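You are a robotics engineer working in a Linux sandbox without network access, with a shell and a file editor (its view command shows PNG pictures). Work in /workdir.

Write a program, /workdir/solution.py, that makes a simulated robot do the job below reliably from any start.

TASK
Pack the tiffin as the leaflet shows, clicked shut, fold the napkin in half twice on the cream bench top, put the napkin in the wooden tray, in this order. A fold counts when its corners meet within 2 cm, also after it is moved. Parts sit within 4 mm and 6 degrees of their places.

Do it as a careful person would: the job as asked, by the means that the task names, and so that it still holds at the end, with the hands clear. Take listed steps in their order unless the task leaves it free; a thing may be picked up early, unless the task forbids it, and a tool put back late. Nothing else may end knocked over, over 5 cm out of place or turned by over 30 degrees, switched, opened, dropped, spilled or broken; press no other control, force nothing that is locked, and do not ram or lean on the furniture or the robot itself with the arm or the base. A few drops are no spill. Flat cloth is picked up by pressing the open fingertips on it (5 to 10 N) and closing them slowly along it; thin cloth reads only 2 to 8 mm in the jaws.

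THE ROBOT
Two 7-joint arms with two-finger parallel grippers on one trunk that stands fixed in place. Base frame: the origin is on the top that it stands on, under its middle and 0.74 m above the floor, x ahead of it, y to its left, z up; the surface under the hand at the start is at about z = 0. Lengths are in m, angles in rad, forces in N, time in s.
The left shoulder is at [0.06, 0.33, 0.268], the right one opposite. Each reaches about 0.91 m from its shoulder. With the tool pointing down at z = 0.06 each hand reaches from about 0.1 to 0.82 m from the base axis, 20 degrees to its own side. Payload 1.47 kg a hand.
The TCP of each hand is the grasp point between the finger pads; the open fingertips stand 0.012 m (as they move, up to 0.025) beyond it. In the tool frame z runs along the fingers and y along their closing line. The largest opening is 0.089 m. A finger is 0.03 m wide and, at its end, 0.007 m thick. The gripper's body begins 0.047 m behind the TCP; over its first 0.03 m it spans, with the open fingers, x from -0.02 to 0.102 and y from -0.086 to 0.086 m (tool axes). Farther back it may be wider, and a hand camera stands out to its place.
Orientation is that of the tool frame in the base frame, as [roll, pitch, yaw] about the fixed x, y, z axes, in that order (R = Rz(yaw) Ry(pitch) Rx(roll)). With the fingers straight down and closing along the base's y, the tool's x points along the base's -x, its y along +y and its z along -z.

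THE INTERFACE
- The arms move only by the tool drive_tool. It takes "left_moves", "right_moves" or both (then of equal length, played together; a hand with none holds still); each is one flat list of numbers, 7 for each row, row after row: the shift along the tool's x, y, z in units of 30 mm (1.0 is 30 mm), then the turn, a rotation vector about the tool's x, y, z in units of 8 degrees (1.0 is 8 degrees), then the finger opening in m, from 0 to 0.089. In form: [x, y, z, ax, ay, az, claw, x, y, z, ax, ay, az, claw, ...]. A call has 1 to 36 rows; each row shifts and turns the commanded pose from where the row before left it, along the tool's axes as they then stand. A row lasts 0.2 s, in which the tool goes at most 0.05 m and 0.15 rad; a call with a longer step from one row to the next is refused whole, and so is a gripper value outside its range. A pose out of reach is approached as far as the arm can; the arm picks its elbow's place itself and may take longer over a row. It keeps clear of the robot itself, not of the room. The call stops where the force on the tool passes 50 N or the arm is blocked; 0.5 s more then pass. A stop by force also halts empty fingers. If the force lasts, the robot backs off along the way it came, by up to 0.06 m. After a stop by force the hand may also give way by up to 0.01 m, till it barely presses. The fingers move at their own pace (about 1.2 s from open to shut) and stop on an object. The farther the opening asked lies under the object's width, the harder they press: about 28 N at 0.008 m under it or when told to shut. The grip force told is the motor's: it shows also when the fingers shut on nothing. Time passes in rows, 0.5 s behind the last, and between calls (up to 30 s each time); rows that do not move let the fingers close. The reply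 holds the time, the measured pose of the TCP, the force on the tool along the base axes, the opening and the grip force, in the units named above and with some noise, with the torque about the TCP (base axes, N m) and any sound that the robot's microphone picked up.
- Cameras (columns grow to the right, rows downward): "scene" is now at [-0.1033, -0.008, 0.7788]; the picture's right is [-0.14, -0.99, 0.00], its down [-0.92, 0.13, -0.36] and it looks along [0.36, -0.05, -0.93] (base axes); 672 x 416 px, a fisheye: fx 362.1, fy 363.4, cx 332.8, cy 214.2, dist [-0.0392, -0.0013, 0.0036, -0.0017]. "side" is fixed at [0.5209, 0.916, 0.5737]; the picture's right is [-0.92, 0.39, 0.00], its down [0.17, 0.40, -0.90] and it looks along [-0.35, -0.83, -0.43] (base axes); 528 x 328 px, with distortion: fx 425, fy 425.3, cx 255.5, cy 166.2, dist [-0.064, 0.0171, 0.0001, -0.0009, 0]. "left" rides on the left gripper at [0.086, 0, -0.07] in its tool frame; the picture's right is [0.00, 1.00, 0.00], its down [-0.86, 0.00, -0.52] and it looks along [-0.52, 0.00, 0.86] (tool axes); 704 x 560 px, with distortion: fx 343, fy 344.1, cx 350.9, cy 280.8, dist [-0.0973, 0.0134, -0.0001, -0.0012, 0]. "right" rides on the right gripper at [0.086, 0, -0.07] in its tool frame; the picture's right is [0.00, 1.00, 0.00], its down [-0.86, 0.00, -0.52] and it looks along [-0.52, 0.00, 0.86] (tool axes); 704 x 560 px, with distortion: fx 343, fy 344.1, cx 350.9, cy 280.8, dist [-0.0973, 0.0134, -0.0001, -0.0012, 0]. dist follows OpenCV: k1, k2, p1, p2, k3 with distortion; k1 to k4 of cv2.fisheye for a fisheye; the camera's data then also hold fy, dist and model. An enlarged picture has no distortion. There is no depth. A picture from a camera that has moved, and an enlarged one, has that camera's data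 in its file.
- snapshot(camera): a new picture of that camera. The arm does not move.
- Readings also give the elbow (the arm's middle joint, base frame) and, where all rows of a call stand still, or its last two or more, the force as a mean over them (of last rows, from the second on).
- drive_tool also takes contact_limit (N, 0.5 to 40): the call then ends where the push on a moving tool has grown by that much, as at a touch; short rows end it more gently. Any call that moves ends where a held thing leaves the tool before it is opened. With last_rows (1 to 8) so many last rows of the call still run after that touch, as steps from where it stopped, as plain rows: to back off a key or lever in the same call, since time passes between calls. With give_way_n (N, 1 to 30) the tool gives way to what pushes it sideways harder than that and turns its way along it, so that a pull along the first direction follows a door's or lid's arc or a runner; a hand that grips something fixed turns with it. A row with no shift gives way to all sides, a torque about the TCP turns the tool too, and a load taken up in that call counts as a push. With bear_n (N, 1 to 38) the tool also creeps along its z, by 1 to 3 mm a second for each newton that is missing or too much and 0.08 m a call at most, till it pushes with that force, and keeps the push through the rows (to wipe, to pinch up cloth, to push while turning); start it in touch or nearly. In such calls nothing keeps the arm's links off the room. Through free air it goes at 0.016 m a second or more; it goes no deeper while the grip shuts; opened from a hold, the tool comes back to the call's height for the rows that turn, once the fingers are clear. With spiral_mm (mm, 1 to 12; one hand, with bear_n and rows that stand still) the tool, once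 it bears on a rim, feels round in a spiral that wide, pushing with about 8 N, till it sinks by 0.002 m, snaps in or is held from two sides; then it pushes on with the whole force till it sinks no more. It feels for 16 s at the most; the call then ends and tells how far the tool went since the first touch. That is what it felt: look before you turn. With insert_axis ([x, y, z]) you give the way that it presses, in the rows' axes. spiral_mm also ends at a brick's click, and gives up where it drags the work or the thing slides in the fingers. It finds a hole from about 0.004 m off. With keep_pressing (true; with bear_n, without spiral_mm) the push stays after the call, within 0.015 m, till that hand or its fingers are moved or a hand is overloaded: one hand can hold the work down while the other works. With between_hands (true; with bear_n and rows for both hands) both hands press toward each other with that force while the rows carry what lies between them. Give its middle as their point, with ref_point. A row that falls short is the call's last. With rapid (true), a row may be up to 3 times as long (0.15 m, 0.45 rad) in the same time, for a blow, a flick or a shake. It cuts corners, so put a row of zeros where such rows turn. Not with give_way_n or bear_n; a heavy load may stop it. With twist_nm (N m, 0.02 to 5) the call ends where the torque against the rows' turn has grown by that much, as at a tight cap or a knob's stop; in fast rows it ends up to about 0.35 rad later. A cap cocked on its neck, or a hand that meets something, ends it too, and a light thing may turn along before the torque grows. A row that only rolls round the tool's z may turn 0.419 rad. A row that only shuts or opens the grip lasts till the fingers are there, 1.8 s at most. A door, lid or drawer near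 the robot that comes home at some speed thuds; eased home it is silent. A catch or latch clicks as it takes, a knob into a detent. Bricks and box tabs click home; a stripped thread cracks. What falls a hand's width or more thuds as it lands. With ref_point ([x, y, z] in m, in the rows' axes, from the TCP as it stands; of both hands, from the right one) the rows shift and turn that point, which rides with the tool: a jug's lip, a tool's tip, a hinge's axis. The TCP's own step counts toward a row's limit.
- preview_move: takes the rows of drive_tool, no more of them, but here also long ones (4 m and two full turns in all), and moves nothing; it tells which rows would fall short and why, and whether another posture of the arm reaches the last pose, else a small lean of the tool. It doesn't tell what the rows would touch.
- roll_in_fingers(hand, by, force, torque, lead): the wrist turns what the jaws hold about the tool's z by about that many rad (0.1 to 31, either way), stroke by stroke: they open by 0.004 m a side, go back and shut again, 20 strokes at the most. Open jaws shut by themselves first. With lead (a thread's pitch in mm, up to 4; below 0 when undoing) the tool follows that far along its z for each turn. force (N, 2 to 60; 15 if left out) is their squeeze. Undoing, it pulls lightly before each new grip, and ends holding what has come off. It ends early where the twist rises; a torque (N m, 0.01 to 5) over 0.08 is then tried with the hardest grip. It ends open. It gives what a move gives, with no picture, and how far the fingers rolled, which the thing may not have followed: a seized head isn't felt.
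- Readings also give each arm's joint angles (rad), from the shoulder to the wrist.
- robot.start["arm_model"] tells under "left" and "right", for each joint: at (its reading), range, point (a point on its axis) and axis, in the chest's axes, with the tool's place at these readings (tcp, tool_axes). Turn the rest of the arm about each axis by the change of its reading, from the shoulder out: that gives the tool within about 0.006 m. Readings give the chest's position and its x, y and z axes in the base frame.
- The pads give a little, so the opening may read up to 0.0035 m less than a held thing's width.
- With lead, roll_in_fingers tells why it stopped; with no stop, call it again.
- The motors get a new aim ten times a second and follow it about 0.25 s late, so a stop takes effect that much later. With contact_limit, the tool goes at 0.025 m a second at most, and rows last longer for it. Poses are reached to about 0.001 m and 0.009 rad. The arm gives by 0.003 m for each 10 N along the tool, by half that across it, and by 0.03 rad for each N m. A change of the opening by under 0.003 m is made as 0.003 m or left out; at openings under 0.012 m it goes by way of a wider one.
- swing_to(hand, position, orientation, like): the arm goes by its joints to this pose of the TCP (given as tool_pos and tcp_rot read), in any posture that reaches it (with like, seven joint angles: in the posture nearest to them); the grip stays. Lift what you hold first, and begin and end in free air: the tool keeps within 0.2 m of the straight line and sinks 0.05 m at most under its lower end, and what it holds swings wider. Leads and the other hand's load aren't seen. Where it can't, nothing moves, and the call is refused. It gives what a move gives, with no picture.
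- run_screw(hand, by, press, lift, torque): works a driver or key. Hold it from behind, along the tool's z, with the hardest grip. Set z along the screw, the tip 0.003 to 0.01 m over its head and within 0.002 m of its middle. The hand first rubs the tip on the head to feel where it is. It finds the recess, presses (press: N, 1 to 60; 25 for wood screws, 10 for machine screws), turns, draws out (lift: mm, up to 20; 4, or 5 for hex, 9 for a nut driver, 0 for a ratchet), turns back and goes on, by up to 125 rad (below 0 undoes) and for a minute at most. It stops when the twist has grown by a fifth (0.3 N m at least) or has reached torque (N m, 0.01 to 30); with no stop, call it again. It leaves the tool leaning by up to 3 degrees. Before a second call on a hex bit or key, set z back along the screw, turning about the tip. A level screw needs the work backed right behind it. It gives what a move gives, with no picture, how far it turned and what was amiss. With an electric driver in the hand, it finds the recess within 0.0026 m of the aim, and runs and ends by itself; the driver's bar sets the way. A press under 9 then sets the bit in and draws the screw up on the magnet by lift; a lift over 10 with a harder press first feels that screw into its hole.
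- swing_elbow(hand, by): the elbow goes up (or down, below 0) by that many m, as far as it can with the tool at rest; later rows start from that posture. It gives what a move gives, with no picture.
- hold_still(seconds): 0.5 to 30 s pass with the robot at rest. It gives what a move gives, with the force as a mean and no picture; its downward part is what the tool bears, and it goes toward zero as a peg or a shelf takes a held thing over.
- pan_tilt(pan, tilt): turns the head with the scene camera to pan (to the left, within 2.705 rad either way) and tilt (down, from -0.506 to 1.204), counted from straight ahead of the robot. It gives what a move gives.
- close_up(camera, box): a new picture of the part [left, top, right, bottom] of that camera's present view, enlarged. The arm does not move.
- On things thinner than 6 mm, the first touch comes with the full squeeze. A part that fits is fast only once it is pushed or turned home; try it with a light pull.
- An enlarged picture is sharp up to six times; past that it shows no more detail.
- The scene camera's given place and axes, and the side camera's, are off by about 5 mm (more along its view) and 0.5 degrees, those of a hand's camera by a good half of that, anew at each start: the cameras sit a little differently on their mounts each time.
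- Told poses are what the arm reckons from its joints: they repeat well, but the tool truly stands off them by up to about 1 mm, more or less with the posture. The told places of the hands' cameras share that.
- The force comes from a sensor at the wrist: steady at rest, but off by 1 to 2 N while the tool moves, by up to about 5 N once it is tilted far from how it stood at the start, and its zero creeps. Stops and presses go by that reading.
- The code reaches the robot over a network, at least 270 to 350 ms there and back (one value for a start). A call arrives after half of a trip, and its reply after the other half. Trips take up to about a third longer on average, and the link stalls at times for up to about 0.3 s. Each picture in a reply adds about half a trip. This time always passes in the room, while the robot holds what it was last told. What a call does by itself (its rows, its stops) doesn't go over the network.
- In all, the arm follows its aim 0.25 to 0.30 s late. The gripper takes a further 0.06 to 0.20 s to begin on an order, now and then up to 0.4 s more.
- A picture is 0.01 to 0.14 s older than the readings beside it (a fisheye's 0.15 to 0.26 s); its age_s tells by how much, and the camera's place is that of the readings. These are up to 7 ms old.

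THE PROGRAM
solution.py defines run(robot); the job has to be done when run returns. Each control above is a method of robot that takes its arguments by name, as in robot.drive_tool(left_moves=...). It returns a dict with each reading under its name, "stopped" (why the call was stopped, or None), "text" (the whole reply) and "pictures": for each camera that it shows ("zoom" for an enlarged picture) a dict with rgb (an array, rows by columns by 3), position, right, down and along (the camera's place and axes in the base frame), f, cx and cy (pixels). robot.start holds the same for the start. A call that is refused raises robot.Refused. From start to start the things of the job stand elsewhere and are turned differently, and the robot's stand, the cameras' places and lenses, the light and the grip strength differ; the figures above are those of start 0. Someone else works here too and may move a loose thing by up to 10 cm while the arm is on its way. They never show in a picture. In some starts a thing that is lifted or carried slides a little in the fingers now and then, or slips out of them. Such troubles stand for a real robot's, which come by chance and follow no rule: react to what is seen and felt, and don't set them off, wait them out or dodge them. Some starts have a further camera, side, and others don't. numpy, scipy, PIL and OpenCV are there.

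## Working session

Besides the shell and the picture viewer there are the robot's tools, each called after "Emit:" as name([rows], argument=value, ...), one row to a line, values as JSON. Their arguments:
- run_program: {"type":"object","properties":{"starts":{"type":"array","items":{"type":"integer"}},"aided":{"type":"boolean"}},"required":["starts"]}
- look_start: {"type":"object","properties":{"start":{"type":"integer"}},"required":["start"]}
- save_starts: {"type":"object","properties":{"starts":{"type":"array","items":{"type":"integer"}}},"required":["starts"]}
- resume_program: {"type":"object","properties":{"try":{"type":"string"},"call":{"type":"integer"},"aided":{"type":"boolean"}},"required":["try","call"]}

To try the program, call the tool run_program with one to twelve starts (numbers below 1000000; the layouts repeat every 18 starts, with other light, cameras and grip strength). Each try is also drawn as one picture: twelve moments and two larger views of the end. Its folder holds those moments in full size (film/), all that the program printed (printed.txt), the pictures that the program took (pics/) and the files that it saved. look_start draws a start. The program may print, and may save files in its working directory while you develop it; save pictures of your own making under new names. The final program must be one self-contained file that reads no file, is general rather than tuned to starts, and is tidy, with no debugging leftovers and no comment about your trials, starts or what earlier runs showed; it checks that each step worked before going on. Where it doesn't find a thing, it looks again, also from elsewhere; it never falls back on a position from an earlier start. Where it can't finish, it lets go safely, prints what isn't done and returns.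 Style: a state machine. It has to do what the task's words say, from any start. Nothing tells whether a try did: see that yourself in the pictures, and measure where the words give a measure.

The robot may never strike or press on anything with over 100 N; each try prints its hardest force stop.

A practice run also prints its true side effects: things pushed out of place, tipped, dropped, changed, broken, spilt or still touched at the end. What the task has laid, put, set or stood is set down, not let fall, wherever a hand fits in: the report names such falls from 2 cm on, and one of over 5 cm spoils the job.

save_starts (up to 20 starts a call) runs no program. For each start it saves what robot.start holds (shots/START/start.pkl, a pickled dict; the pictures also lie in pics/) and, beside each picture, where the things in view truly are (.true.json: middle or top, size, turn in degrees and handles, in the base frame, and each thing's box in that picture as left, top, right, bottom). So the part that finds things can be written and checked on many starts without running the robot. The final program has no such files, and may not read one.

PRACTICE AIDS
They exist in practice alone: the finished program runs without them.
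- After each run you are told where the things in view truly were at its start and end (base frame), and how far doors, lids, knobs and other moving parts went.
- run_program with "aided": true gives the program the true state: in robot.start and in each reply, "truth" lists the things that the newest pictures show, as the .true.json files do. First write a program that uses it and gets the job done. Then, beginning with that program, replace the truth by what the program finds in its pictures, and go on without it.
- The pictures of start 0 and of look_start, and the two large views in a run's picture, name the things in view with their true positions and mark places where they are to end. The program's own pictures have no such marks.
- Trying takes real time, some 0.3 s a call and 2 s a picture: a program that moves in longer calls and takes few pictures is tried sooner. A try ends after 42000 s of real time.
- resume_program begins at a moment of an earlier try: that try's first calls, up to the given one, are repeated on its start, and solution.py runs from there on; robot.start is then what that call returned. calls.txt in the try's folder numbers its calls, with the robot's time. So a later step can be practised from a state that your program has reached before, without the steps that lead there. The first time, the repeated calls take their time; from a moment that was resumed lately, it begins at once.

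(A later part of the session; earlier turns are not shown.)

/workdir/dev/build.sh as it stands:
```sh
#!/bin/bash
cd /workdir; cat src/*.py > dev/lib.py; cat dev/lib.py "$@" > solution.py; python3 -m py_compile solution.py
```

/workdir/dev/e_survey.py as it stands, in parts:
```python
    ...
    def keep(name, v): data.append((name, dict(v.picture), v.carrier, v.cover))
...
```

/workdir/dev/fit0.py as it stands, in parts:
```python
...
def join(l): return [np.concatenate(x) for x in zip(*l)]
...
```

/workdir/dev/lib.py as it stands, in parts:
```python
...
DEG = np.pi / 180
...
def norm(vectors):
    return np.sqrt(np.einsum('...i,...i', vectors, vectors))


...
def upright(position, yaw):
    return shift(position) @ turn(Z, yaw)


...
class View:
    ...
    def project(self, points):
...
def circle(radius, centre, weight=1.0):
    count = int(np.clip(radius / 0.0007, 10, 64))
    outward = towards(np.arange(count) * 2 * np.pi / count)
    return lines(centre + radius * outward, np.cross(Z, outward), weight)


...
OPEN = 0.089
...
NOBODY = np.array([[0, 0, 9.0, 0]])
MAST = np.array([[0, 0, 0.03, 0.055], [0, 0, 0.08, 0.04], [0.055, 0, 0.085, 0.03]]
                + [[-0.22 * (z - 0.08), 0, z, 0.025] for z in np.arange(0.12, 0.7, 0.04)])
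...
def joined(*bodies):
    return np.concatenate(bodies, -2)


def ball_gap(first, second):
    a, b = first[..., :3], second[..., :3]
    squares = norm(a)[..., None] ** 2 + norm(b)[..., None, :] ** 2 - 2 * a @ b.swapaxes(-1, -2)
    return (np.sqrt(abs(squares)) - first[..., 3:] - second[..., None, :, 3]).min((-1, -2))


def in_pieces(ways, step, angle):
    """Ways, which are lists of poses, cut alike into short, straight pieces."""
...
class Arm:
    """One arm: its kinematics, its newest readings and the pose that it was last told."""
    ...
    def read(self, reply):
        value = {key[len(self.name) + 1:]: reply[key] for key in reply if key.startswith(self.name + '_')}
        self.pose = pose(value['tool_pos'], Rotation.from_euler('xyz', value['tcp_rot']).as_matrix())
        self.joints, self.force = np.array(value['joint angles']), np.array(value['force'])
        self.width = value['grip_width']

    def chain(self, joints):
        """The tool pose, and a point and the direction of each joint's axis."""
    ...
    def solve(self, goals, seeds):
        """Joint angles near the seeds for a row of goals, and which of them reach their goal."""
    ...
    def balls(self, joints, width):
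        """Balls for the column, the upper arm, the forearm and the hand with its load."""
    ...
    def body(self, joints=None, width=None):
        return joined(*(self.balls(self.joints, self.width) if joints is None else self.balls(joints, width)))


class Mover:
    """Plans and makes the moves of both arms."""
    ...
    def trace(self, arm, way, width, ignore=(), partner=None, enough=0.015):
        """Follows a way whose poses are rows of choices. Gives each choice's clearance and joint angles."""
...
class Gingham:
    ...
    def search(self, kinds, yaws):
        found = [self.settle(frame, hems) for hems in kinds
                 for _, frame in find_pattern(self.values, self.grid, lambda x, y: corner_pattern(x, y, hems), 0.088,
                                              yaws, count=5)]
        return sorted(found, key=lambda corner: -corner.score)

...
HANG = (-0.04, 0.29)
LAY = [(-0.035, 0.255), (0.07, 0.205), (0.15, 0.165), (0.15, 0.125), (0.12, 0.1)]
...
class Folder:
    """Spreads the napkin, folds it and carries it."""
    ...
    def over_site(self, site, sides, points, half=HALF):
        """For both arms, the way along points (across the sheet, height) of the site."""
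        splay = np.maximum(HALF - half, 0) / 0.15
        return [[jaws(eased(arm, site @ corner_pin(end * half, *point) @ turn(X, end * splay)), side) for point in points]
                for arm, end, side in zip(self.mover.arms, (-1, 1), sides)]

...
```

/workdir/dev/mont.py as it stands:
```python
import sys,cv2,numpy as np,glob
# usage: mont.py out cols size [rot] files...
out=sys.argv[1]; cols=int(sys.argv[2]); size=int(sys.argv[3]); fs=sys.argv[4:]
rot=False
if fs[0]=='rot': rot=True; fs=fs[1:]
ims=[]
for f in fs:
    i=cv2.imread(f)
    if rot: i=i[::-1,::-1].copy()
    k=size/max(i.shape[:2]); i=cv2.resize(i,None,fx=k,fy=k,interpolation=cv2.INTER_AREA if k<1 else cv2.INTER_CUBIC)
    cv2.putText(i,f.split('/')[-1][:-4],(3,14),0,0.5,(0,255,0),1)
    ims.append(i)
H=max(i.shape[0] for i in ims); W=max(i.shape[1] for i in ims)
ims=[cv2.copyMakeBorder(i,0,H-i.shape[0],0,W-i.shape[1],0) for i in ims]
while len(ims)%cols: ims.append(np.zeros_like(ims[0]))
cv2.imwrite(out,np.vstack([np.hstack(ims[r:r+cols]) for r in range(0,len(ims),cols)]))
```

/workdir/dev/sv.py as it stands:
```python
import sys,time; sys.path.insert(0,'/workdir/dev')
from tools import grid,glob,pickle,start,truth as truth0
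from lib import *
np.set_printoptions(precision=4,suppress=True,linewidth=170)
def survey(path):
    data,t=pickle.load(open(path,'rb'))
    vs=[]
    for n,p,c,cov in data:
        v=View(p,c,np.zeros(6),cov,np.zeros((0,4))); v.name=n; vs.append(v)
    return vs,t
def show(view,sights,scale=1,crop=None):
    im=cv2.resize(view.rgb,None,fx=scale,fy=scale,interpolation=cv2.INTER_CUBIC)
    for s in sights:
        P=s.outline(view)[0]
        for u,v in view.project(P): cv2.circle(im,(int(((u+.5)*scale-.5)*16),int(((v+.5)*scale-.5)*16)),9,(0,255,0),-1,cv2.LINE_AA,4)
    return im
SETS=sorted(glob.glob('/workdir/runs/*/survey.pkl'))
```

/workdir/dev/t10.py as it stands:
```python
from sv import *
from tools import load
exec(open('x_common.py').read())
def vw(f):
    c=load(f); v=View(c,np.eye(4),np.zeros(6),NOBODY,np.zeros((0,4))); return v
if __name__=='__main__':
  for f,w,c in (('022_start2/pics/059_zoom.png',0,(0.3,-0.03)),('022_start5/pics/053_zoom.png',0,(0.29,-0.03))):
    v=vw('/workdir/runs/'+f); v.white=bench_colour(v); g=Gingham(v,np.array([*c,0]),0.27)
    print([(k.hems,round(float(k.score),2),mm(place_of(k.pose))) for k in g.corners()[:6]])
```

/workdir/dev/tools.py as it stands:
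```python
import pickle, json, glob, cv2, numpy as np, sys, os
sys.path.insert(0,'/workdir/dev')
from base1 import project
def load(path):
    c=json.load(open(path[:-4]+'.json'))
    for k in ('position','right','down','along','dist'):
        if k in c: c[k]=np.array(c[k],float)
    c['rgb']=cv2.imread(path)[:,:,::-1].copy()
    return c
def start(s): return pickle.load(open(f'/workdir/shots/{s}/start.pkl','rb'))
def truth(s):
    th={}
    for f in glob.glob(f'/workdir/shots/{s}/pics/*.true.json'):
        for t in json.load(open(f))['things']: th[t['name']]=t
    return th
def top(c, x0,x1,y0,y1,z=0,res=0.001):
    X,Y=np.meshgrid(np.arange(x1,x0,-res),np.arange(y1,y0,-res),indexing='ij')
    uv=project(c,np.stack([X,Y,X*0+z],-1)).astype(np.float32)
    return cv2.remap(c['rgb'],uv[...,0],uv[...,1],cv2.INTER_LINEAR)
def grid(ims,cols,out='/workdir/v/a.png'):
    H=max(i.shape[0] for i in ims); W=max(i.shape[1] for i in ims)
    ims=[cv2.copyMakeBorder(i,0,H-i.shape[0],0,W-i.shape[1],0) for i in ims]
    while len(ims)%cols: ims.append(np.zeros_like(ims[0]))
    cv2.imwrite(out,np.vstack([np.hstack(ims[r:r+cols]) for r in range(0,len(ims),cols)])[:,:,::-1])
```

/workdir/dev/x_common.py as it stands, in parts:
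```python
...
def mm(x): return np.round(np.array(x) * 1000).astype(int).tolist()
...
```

```bash
cd /workdir/dev; cat > t14.py <<'EOF'
from sv import *
import re, collections
exec(open('x_common.py').read())
D=pickle.load(open('/workdir/runs/024_start1/keep.pkl','rb')); A={n:Arm(n,start(1)) for n in ('left','right')}
rows=[]
for name,j,oj,goals,text in D:
    arm=A[name]; oth=A['left' if name=='right' else 'right']; mt=re.search(r'\(row (\d+): ([^;]*)',text)
    if not mt or 'other' not in mt[2]: continue
    for g in goals[1:int(mt[1])+1]: j=arm.solve(g[None],j[None])[0][0]
    rows.append([ball_gap(a,b) for a in arm.balls(j,OPEN)[2:] for b in oth.balls(oj,OPEN)])
g=np.array(rows)
for k,nm in enumerate([a+'-'+b for a in ('fore','hand') for b in ('col','up','fore','hand')]):
    s=g.argmin(1)==k
    if s.any(): print(nm,s.sum(),mm(np.percentile(g[s,k],[0,10,50,90,100])))
class Rb: pass
for s,site,sides,half,pt in ((10,upright((.275,-.103,0),-90*DEG),(1,1),.1316,(0.15,.125)),(1,upright((.275,-.099,0),-90*DEG),(1,1),.1243,(0.125,.18)),(0,upright((.32,-.2,0),-120*DEG),(1,1),.134,(0.15,.165)),(6,upright((.305,-.196,0),-120*DEG),(-1,-1),.1386,(0.15,.165))):
    rb=Rb(); rb.start=start(s); m=Mover(rb); f=Folder(m,None); m.room.right=-1; m.room.front=1
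    ways=f.over_site(site,sides,[HANG,*LAY[:2],pt],half); L,R=map(np.array,in_pieces(ways,.1,.6))
    gl,jl=m.trace(m.left,L,0.03,(),NOBODY); gr,jr=m.trace(m.right,R,0.03,(),m.left.body(jl,0.03)); jl,jr=jl[-1,0],jr[-1,0]
    l,r=m.left.balls(jl,0),m.right.balls(jr,0)
    print(s,jl,jr,'\n   ',mm([[ball_gap(a,b) for b in (*r,MAST)] for a in l[1:]]),mm(m.left.chain(jl)[1][3:6]),mm(L[-1][:3,0]))
EOF
python3 t14.py; grep -h "" ../runs/023_start{0,1,6,10}/calls.txt | grep -v "s [a-z_]*$" | head
```

```text
hand-col 46 [-20, -16, -7, -2, 4]
hand-up 32 [-33, -20, -9, -1, 5]
10 [ 1.397  0.236  0.032  2.157 -0.019  0.332 -1.699] [ 0.476 -0.285 -0.255  2.567 -0.094  0.853 -2.849] 
    [[418, 398, 399, 460, 166], [93, 91, 143, 202, 72], [2, 57, 96, 109, 162]] [[79, 212, 541], [119, -75, 342], [119, -75, 342]] [-998, -12, -57]
1 [ 1.388  0.092  0.032  2.125 -0.08   0.586 -1.656] [ 1.095 -0.447 -0.729  2.425 -0.309  1.116 -2.576] 
    [[494, 495, 438, 466, 198], [181, 181, 148, 193, 82], [47, 84, 106, 100, 166]] [[73, 252, 555], [120, -65, 411], [120, -65, 411]] [-996, -21, -89]
0 [ 1.339  0.182  0.117  2.114 -0.048  0.408 -2.176] [ 0.595 -0.705 -0.734  2.613 -0.497  1.143 -2.404] 
    [[441, 441, 527, 573, 179], [112, 123, 235, 260, 71], [10, 64, 167, 137, 154]] [[78, 227, 547], [110, -80, 378], [110, -80, 378]] [-859, 444, -254]
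6 [ 1.368  0.166  0.12   2.12  -0.043  0.441  0.993] [ 0.594 -0.766 -0.731  2.641 -0.525  1.176  0.764] 
    [[445, 448, 531, 572, 182], [112, 123, 237, 285, 60], [-5, 51, 149, 135, 149]] [[74, 231, 548], [97, -78, 383], [97, -78, 383]] [862, -451, 231]
```

```bash
cd /workdir; tail -3 runs/023_start1/calls.txt; cat > dev/e_dbg.py <<'EOF'
def run(robot):
    t = robot.start['text']
    print('\n'.join(l for l in t.splitlines() if any(k in l for k in ('joint', 'tool_pos', 'stop', 'short', 'row')))[:1200])
EOF
dev/build.sh dev/e_dbg.py; cd dev; python3 - <<'EOF'
from sv import *
free,bound=pickle.load(open('/tmp/kb.pkl','rb')); A={n:Arm(n,start(1)) for n in ('left','right')}
for name,j,_ in bound:
    col,up,fore,hand=A[name].balls(j,OPEN); g=[ball_gap(up,MAST),ball_gap(fore,MAST),ball_gap(hand,MAST),ball_gap(hand,joined(col,up)),ball_gap(fore,col)]
    if np.argmin(g)==1 or min(g)>0.027: print(name,np.round(j,2),np.round(A[name].chain(j)[1][4],3),np.round(g,3))
EOF
```

```text
16 51.3 s drive_tool
17 51.7 s snapshot
18 57.2 s drive_tool
left [-0.64 -1.79  0.83  2.2   1.31  2.18  2.95] [ 0.062 -0.014  0.481] [ 0.063 -0.039  0.075  0.155  0.191]
left [-0.6  -1.92  0.67  2.25  1.32  2.39  2.95] [0.002 0.013 0.49 ] [ 0.08  -0.046  0.02   0.137  0.19 ]
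left [-0.45 -1.92  0.96  2.4   1.39  2.14  2.95] [0.043 0.01  0.42 ] [ 0.12  -0.031  0.045  0.128  0.134]
left [-0.6  -1.73  0.99  2.24  1.35  2.01  2.95] [ 0.092 -0.023  0.443] [ 0.074 -0.041  0.097  0.163  0.172]
left [-0.58 -1.84  0.85  2.29  1.31  2.17  2.95] [0.053 0.001 0.464] [ 0.085 -0.041  0.064  0.139  0.169]
left [-0.6  -1.72  0.84  2.21  1.24  2.12  2.95] [ 0.065 -0.005  0.491] [ 0.073 -0.038  0.08   0.149  0.189]
left [ 1.27 -1.37  0.1   3.06  0.08  1.28 -2.77] [0.067 0.257 0.414] [0.28  0.193 0.098 0.028 0.053]
left [ 0.26 -1.03  1.16  2.43  0.94  1.32  2.91] [-0.022  0.034  0.426] [ 0.177 -0.04   0.006  0.13   0.123]
left [ 0.69 -0.52  1.04  2.56  0.62  0.66  2.95] [-0.023  0.057  0.389] [ 0.2   -0.025 -0.01   0.168  0.109]
left [ 1.13 -1.27  0.37  3.06  0.49  0.96  2.75] [0.044 0.23  0.397] [0.264 0.156 0.06  0.077 0.041]
left [ 1.06 -1.62  0.46  3.06  0.58  1.32  2.71] [0.015 0.265 0.411] [0.258 0.181 0.078 0.027 0.035]
left [ 0.93 -1.54  0.17  3.06  0.33  1.23  2.57] [0.066 0.276 0.422] [0.244 0.204 0.131 0.045 0.046]
left [ 0.62 -1.41  0.2   3.06  0.27  1.42  1.08] [0.096 0.267 0.414] [0.209 0.205 0.179 0.027 0.048]
right [ 0.29 -0.86  1.15  2.53  0.91  1.14  2.27] [ 0.017 -0.045  0.401] [ 0.178 -0.01  -0.004  0.12   0.099]
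right [ 1.26  0.2   0.15  2.11 -0.12  0.8   1.05] [0.129 0.079 0.371] [0.18  0.086 0.125 0.305 0.255]
right [-0.55 -0.68  2.18  2.09  1.17  0.76 -1.54] [-0.02   0.095  0.276] [ 0.096 -0.06   0.087  0.282  0.207]
```

Emit:
resume_program(try="023_start1", call=18)

```text
start 1: the program ran to its end; ended at 57 s after 0 calls; force stops 0; side effects: napkin is still touched; picture: runs/025_start1/film.png
truly, at the start (base frame, m): tiffin carrier middle [0.271, 0.029, 0.077], turned -91.0 degrees; yellow tin middle [0.462, 0.327, 0.029], turned -92.0 degrees; green tin middle [0.457, 0.207, 0.029], turned -92.0 degrees; red tin middle [0.345, 0.332, 0.029], turned -92.0 degrees; pickle pot middle [0.257, 0.372, 0.022], turned -92.0 degrees; steel cover middle [0.336, 0.185, 0.022], turned 90.0 degrees; tiffin spoon middle [0.206, 0.372, 0.066], turned -92.0 degrees; salt pot middle [0.254, 0.308, 0.027], turned -92.0 degrees; pickle lid middle [0.251, 0.245, 0.016], turned 88.0 degrees; carrying handle middle [0.156, 0.197, 0.014], turned 128.0 degrees; salt lid middle [0.249, 0.177, 0.016], turned 88.0 degrees; napkin middle [0.356, -0.18, 0.014], its own corners [[0.338, -0.231, 0.001], [0.256, -0.178, 0.03], [0.315, -0.033, 0.001], [0.505, -0.216, 0.003]], 41% lying open; cream bench top top [0.332, -0.075, 0.0], turned 90.0 degrees; napkin tray top [0.317, -0.454, 0.005], turned -84.0 degrees; leaflet middle [0.603, -0.175, 0.133], turned -87.0 degrees; yellow chopping board middle [0.345, 0.272, 0.023], turned -92.0 degrees
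truly, at the end (base frame, m): tiffin carrier middle [0.271, 0.029, 0.077], turned -91.0 degrees; yellow tin middle [0.462, 0.327, 0.029], turned -92.0 degrees; green tin middle [0.457, 0.207, 0.029], turned -92.0 degrees; red tin middle [0.345, 0.332, 0.029], turned -92.0 degrees; pickle pot middle [0.257, 0.372, 0.022], turned -92.0 degrees; steel cover middle [0.336, 0.185, 0.022], turned 90.0 degrees; tiffin spoon middle [0.206, 0.372, 0.066], turned -92.0 degrees; salt pot middle [0.254, 0.308, 0.027], turned -92.0 degrees; pickle lid middle [0.251, 0.245, 0.016], turned 88.0 degrees; carrying handle middle [0.156, 0.197, 0.014], turned 128.0 degrees; salt lid middle [0.249, 0.177, 0.016], turned 88.0 degrees; napkin middle [0.274, -0.19, 0.078], its own corners [[0.428, -0.103, 0.003], [0.13, -0.094, 0.001], [0.133, -0.215, 0.184], [0.413, -0.222, 0.193]], 42% lying open; cream bench top top [0.332, -0.075, 0.0], turned 90.0 degrees; napkin tray top [0.317, -0.454, 0.005], turned -84.0 degrees; leaflet middle [0.606, -0.175, 0.133], turned -87.0 degrees; wooden tray middle [0.317, -0.454, 0.011], turned -84.0 degrees
left_tool_pos: [0.1476, -0.2112, 0.2041]
left_joint angles: [1.29, 0.082, 0.131, 2.129, -0.072, 0.606, -1.662]
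left hand out of reach, approached as far as the arm can: row 16 (row 16: the arm would meet the other arm; short by 0.004 m and 0.017 rad)
right_tool_pos: [0.3991, -0.2225, 0.2022]
right_joint angles: [1.389, -0.611, -0.962, 2.417, -0.511, 1.189, -2.396]
left joints allow a turn about the tool's z of: [1.396, -0.698]
right joints allow a turn about the tool's z of: [5.585, -1.222]
```

```bash
cd /workdir/dev; python3 - <<'EOF'
from sv import *
L,R=(Arm(n,start(1)) for n in ('left','right'))
jl=np.array([1.29,0.082,0.131,2.129,-0.072,0.606,-1.662]); jr=np.array([1.389,-0.611,-0.962,2.417,-0.511,1.189,-2.396])
l,r=L.balls(jl,0),R.balls(jr,0)
print(np.round([[ball_gap(a,b) for b in r] for a in l],3)); print(R.chain(jr)[1]); print(L.chain(jl)[1]); print(L.sense,R.sense, L.axes,R.axes, L.at, R.at)
A,B=joined(*l),joined(*r); D=norm(A[:,None,:3]-B[:,:3])-A[:,None,3]-B[:,3]; i,j=np.unravel_index(D.argmin(),D.shape); print(i,j,A[i],B[j])
EOF
cd ..; ls runs/023_start1/film | tail -3; python3 dev/mont.py v/a.png 2 672 runs/023_start1/film/$(ls runs/023_start1/film | tail -1) runs/023_start1/film/$(ls runs/023_start1/film | tail -2 | head -1)
```

```text
[[0.514 0.548 0.562 0.536]
 [0.512 0.535 0.454 0.467]
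 [0.201 0.219 0.159 0.194]
 [0.059 0.115 0.125 0.1  ]]
[[ 0.06   -0.33    0.268 ]
 [ 0.06   -0.33    0.268 ]
 [ 0.0296 -0.4953  0.5081]
 [ 0.0763 -0.479   0.5252]
 [ 0.3518 -0.2742  0.4508]
 [ 0.3518 -0.2742  0.4508]
 [ 0.4042 -0.2225  0.352 ]]
[[ 0.06    0.33    0.268 ]
 [ 0.06    0.33    0.268 ]
 [ 0.0666  0.3069  0.5601]
 [ 0.0744  0.2551  0.5558]
 [ 0.121  -0.0625  0.4136]
 [ 0.121  -0.0625  0.4136]
 [ 0.1352 -0.1645  0.3459]]
-1.0 1.0 [[ 0.      0.     -1.    ]
 [ 0.9619  0.2733  0.    ]
 [ 0.12   -0.4224 -0.8984]
 [ 0.3949  0.8506 -0.3472]
 [-0.8409  0.4869  0.2365]
 [ 0.5012  0.8653  0.0005]
 [ 0.0007 -0.001   1.    ]] [[ 0.      0.      1.    ]
 [-0.6735  0.7392  0.    ]
 [-0.0979 -0.0892  0.9912]
 [-0.4885  0.872   0.0302]
 [ 0.8211  0.4712 -0.3221]
 [-0.4977  0.8674  0.0001]
 [-0.0006 -0.0003 -1.    ]] [ 1.294  -0.4547 -0.9118  2.1166 -0.366   1.3333 -2.6159] [ 0.739  -0.1328 -0.2302  2.0284 -0.0319  1.2435 -2.6199]
47 5 [ 0.1423 -0.2371  0.2728  0.014 ] [ 0.06  -0.33   0.268  0.051]
09_52s.png
10_57s.png
11_57s.png
```

View /workdir/v/a.png

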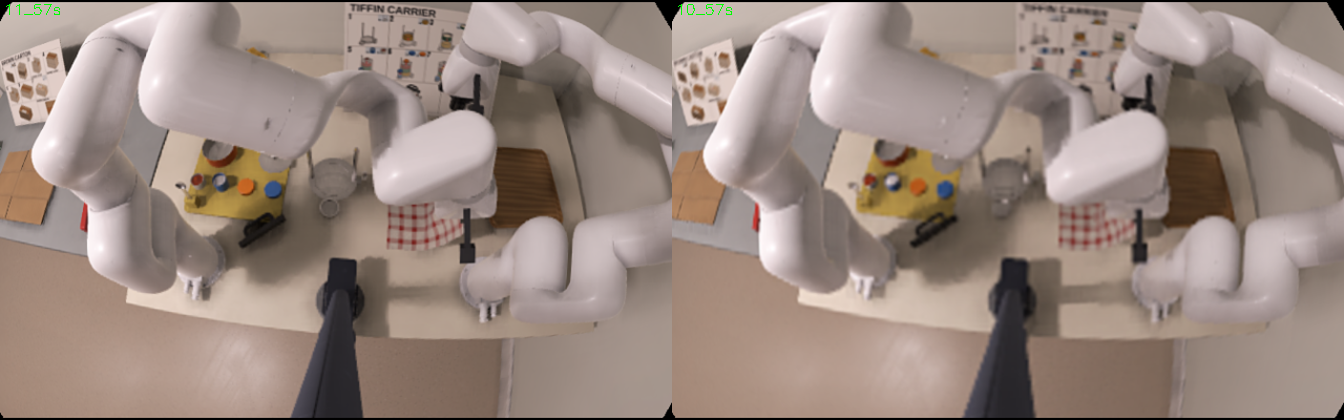

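```bash
cd /workdir/dev; python3 - <<'EOF'
from t10 import *
L,R=(Arm(n,start(1)) for n in ('left','right'))
jl=np.array([1.29,0.082,0.131,2.129,-0.072,0.606,-1.662]); jr=np.array([1.389,-0.611,-0.962,2.417,-0.511,1.189,-2.396])
v=vw('/workdir/runs/023_start1/pics/000_scene.png'); im=cv2.resize(cv2.imread('/workdir/runs/023_start1/film/11_57s.png'),None,fx=2,fy=2)
for b in joined(L.body(jl,0),R.body(jr,0),MAST):
    if b[3]>0.02: cv2.circle(im,tuple((2*v.project(b[:3])).astype(int)),int(2*b[3]*362/norm(b[:3]-v.eye)),(0,255,0),1)
cv2.imwrite('/workdir/v/a.png',im[:700])
EOF
```

```text
(no output)
```

View /workdir/v/a.png

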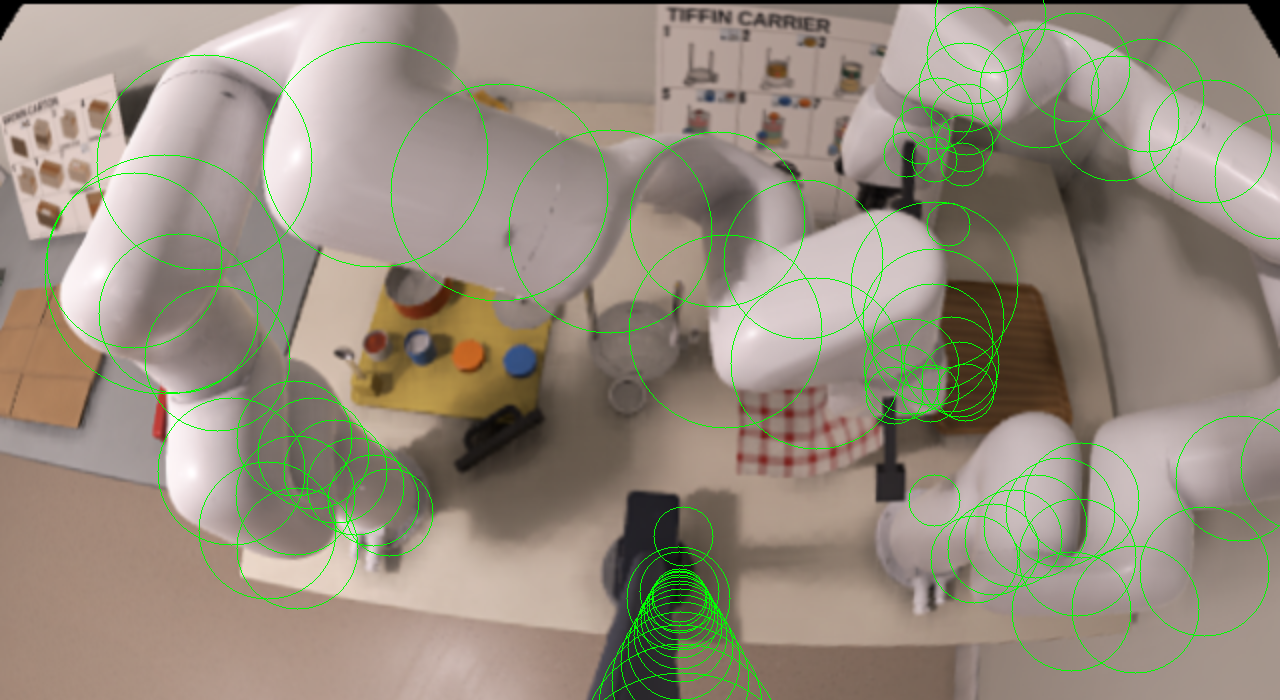

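```bash
cd /workdir && wc -l src/*.py dev/*.py
```

```text
   132 src/10_base.py
   280 src/20_see.py
   396 src/30_move.py
    51 src/35_eyes.py
   101 src/45_gingham.py
   212 src/60_napkin.py
    32 dev/base0.py
   133 dev/base1.py
    12 dev/big.py
     6 dev/e_carry.py
     3 dev/e_dbg.py
    16 dev/e_fold.py
    22 dev/e_gap.py
    18 dev/e_keep.py
    29 dev/e_survey.py
    64 dev/fit0.py
    16 dev/kin.py
  1172 dev/lib.py
    31 dev/m1.py
    19 dev/m2.py
    19 dev/m3.py
    56 dev/m4.py
    16 dev/mont.py
    27 dev/room.py
    17 dev/sv.py
    19 dev/t1.py
     9 dev/t10.py
    11 dev/t11.py
    24 dev/t12.py
    21 dev/t13.py
    21 dev/t14.py
    29 dev/t2.py
    11 dev/t3.py
    14 dev/t4.py
    19 dev/t5.py
    14 dev/t6.py
    13 dev/t7.py
    22 dev/t8.py
    11 dev/t9.py
    24 dev/tools.py
    53 dev/x_common.py
  3195 total
```

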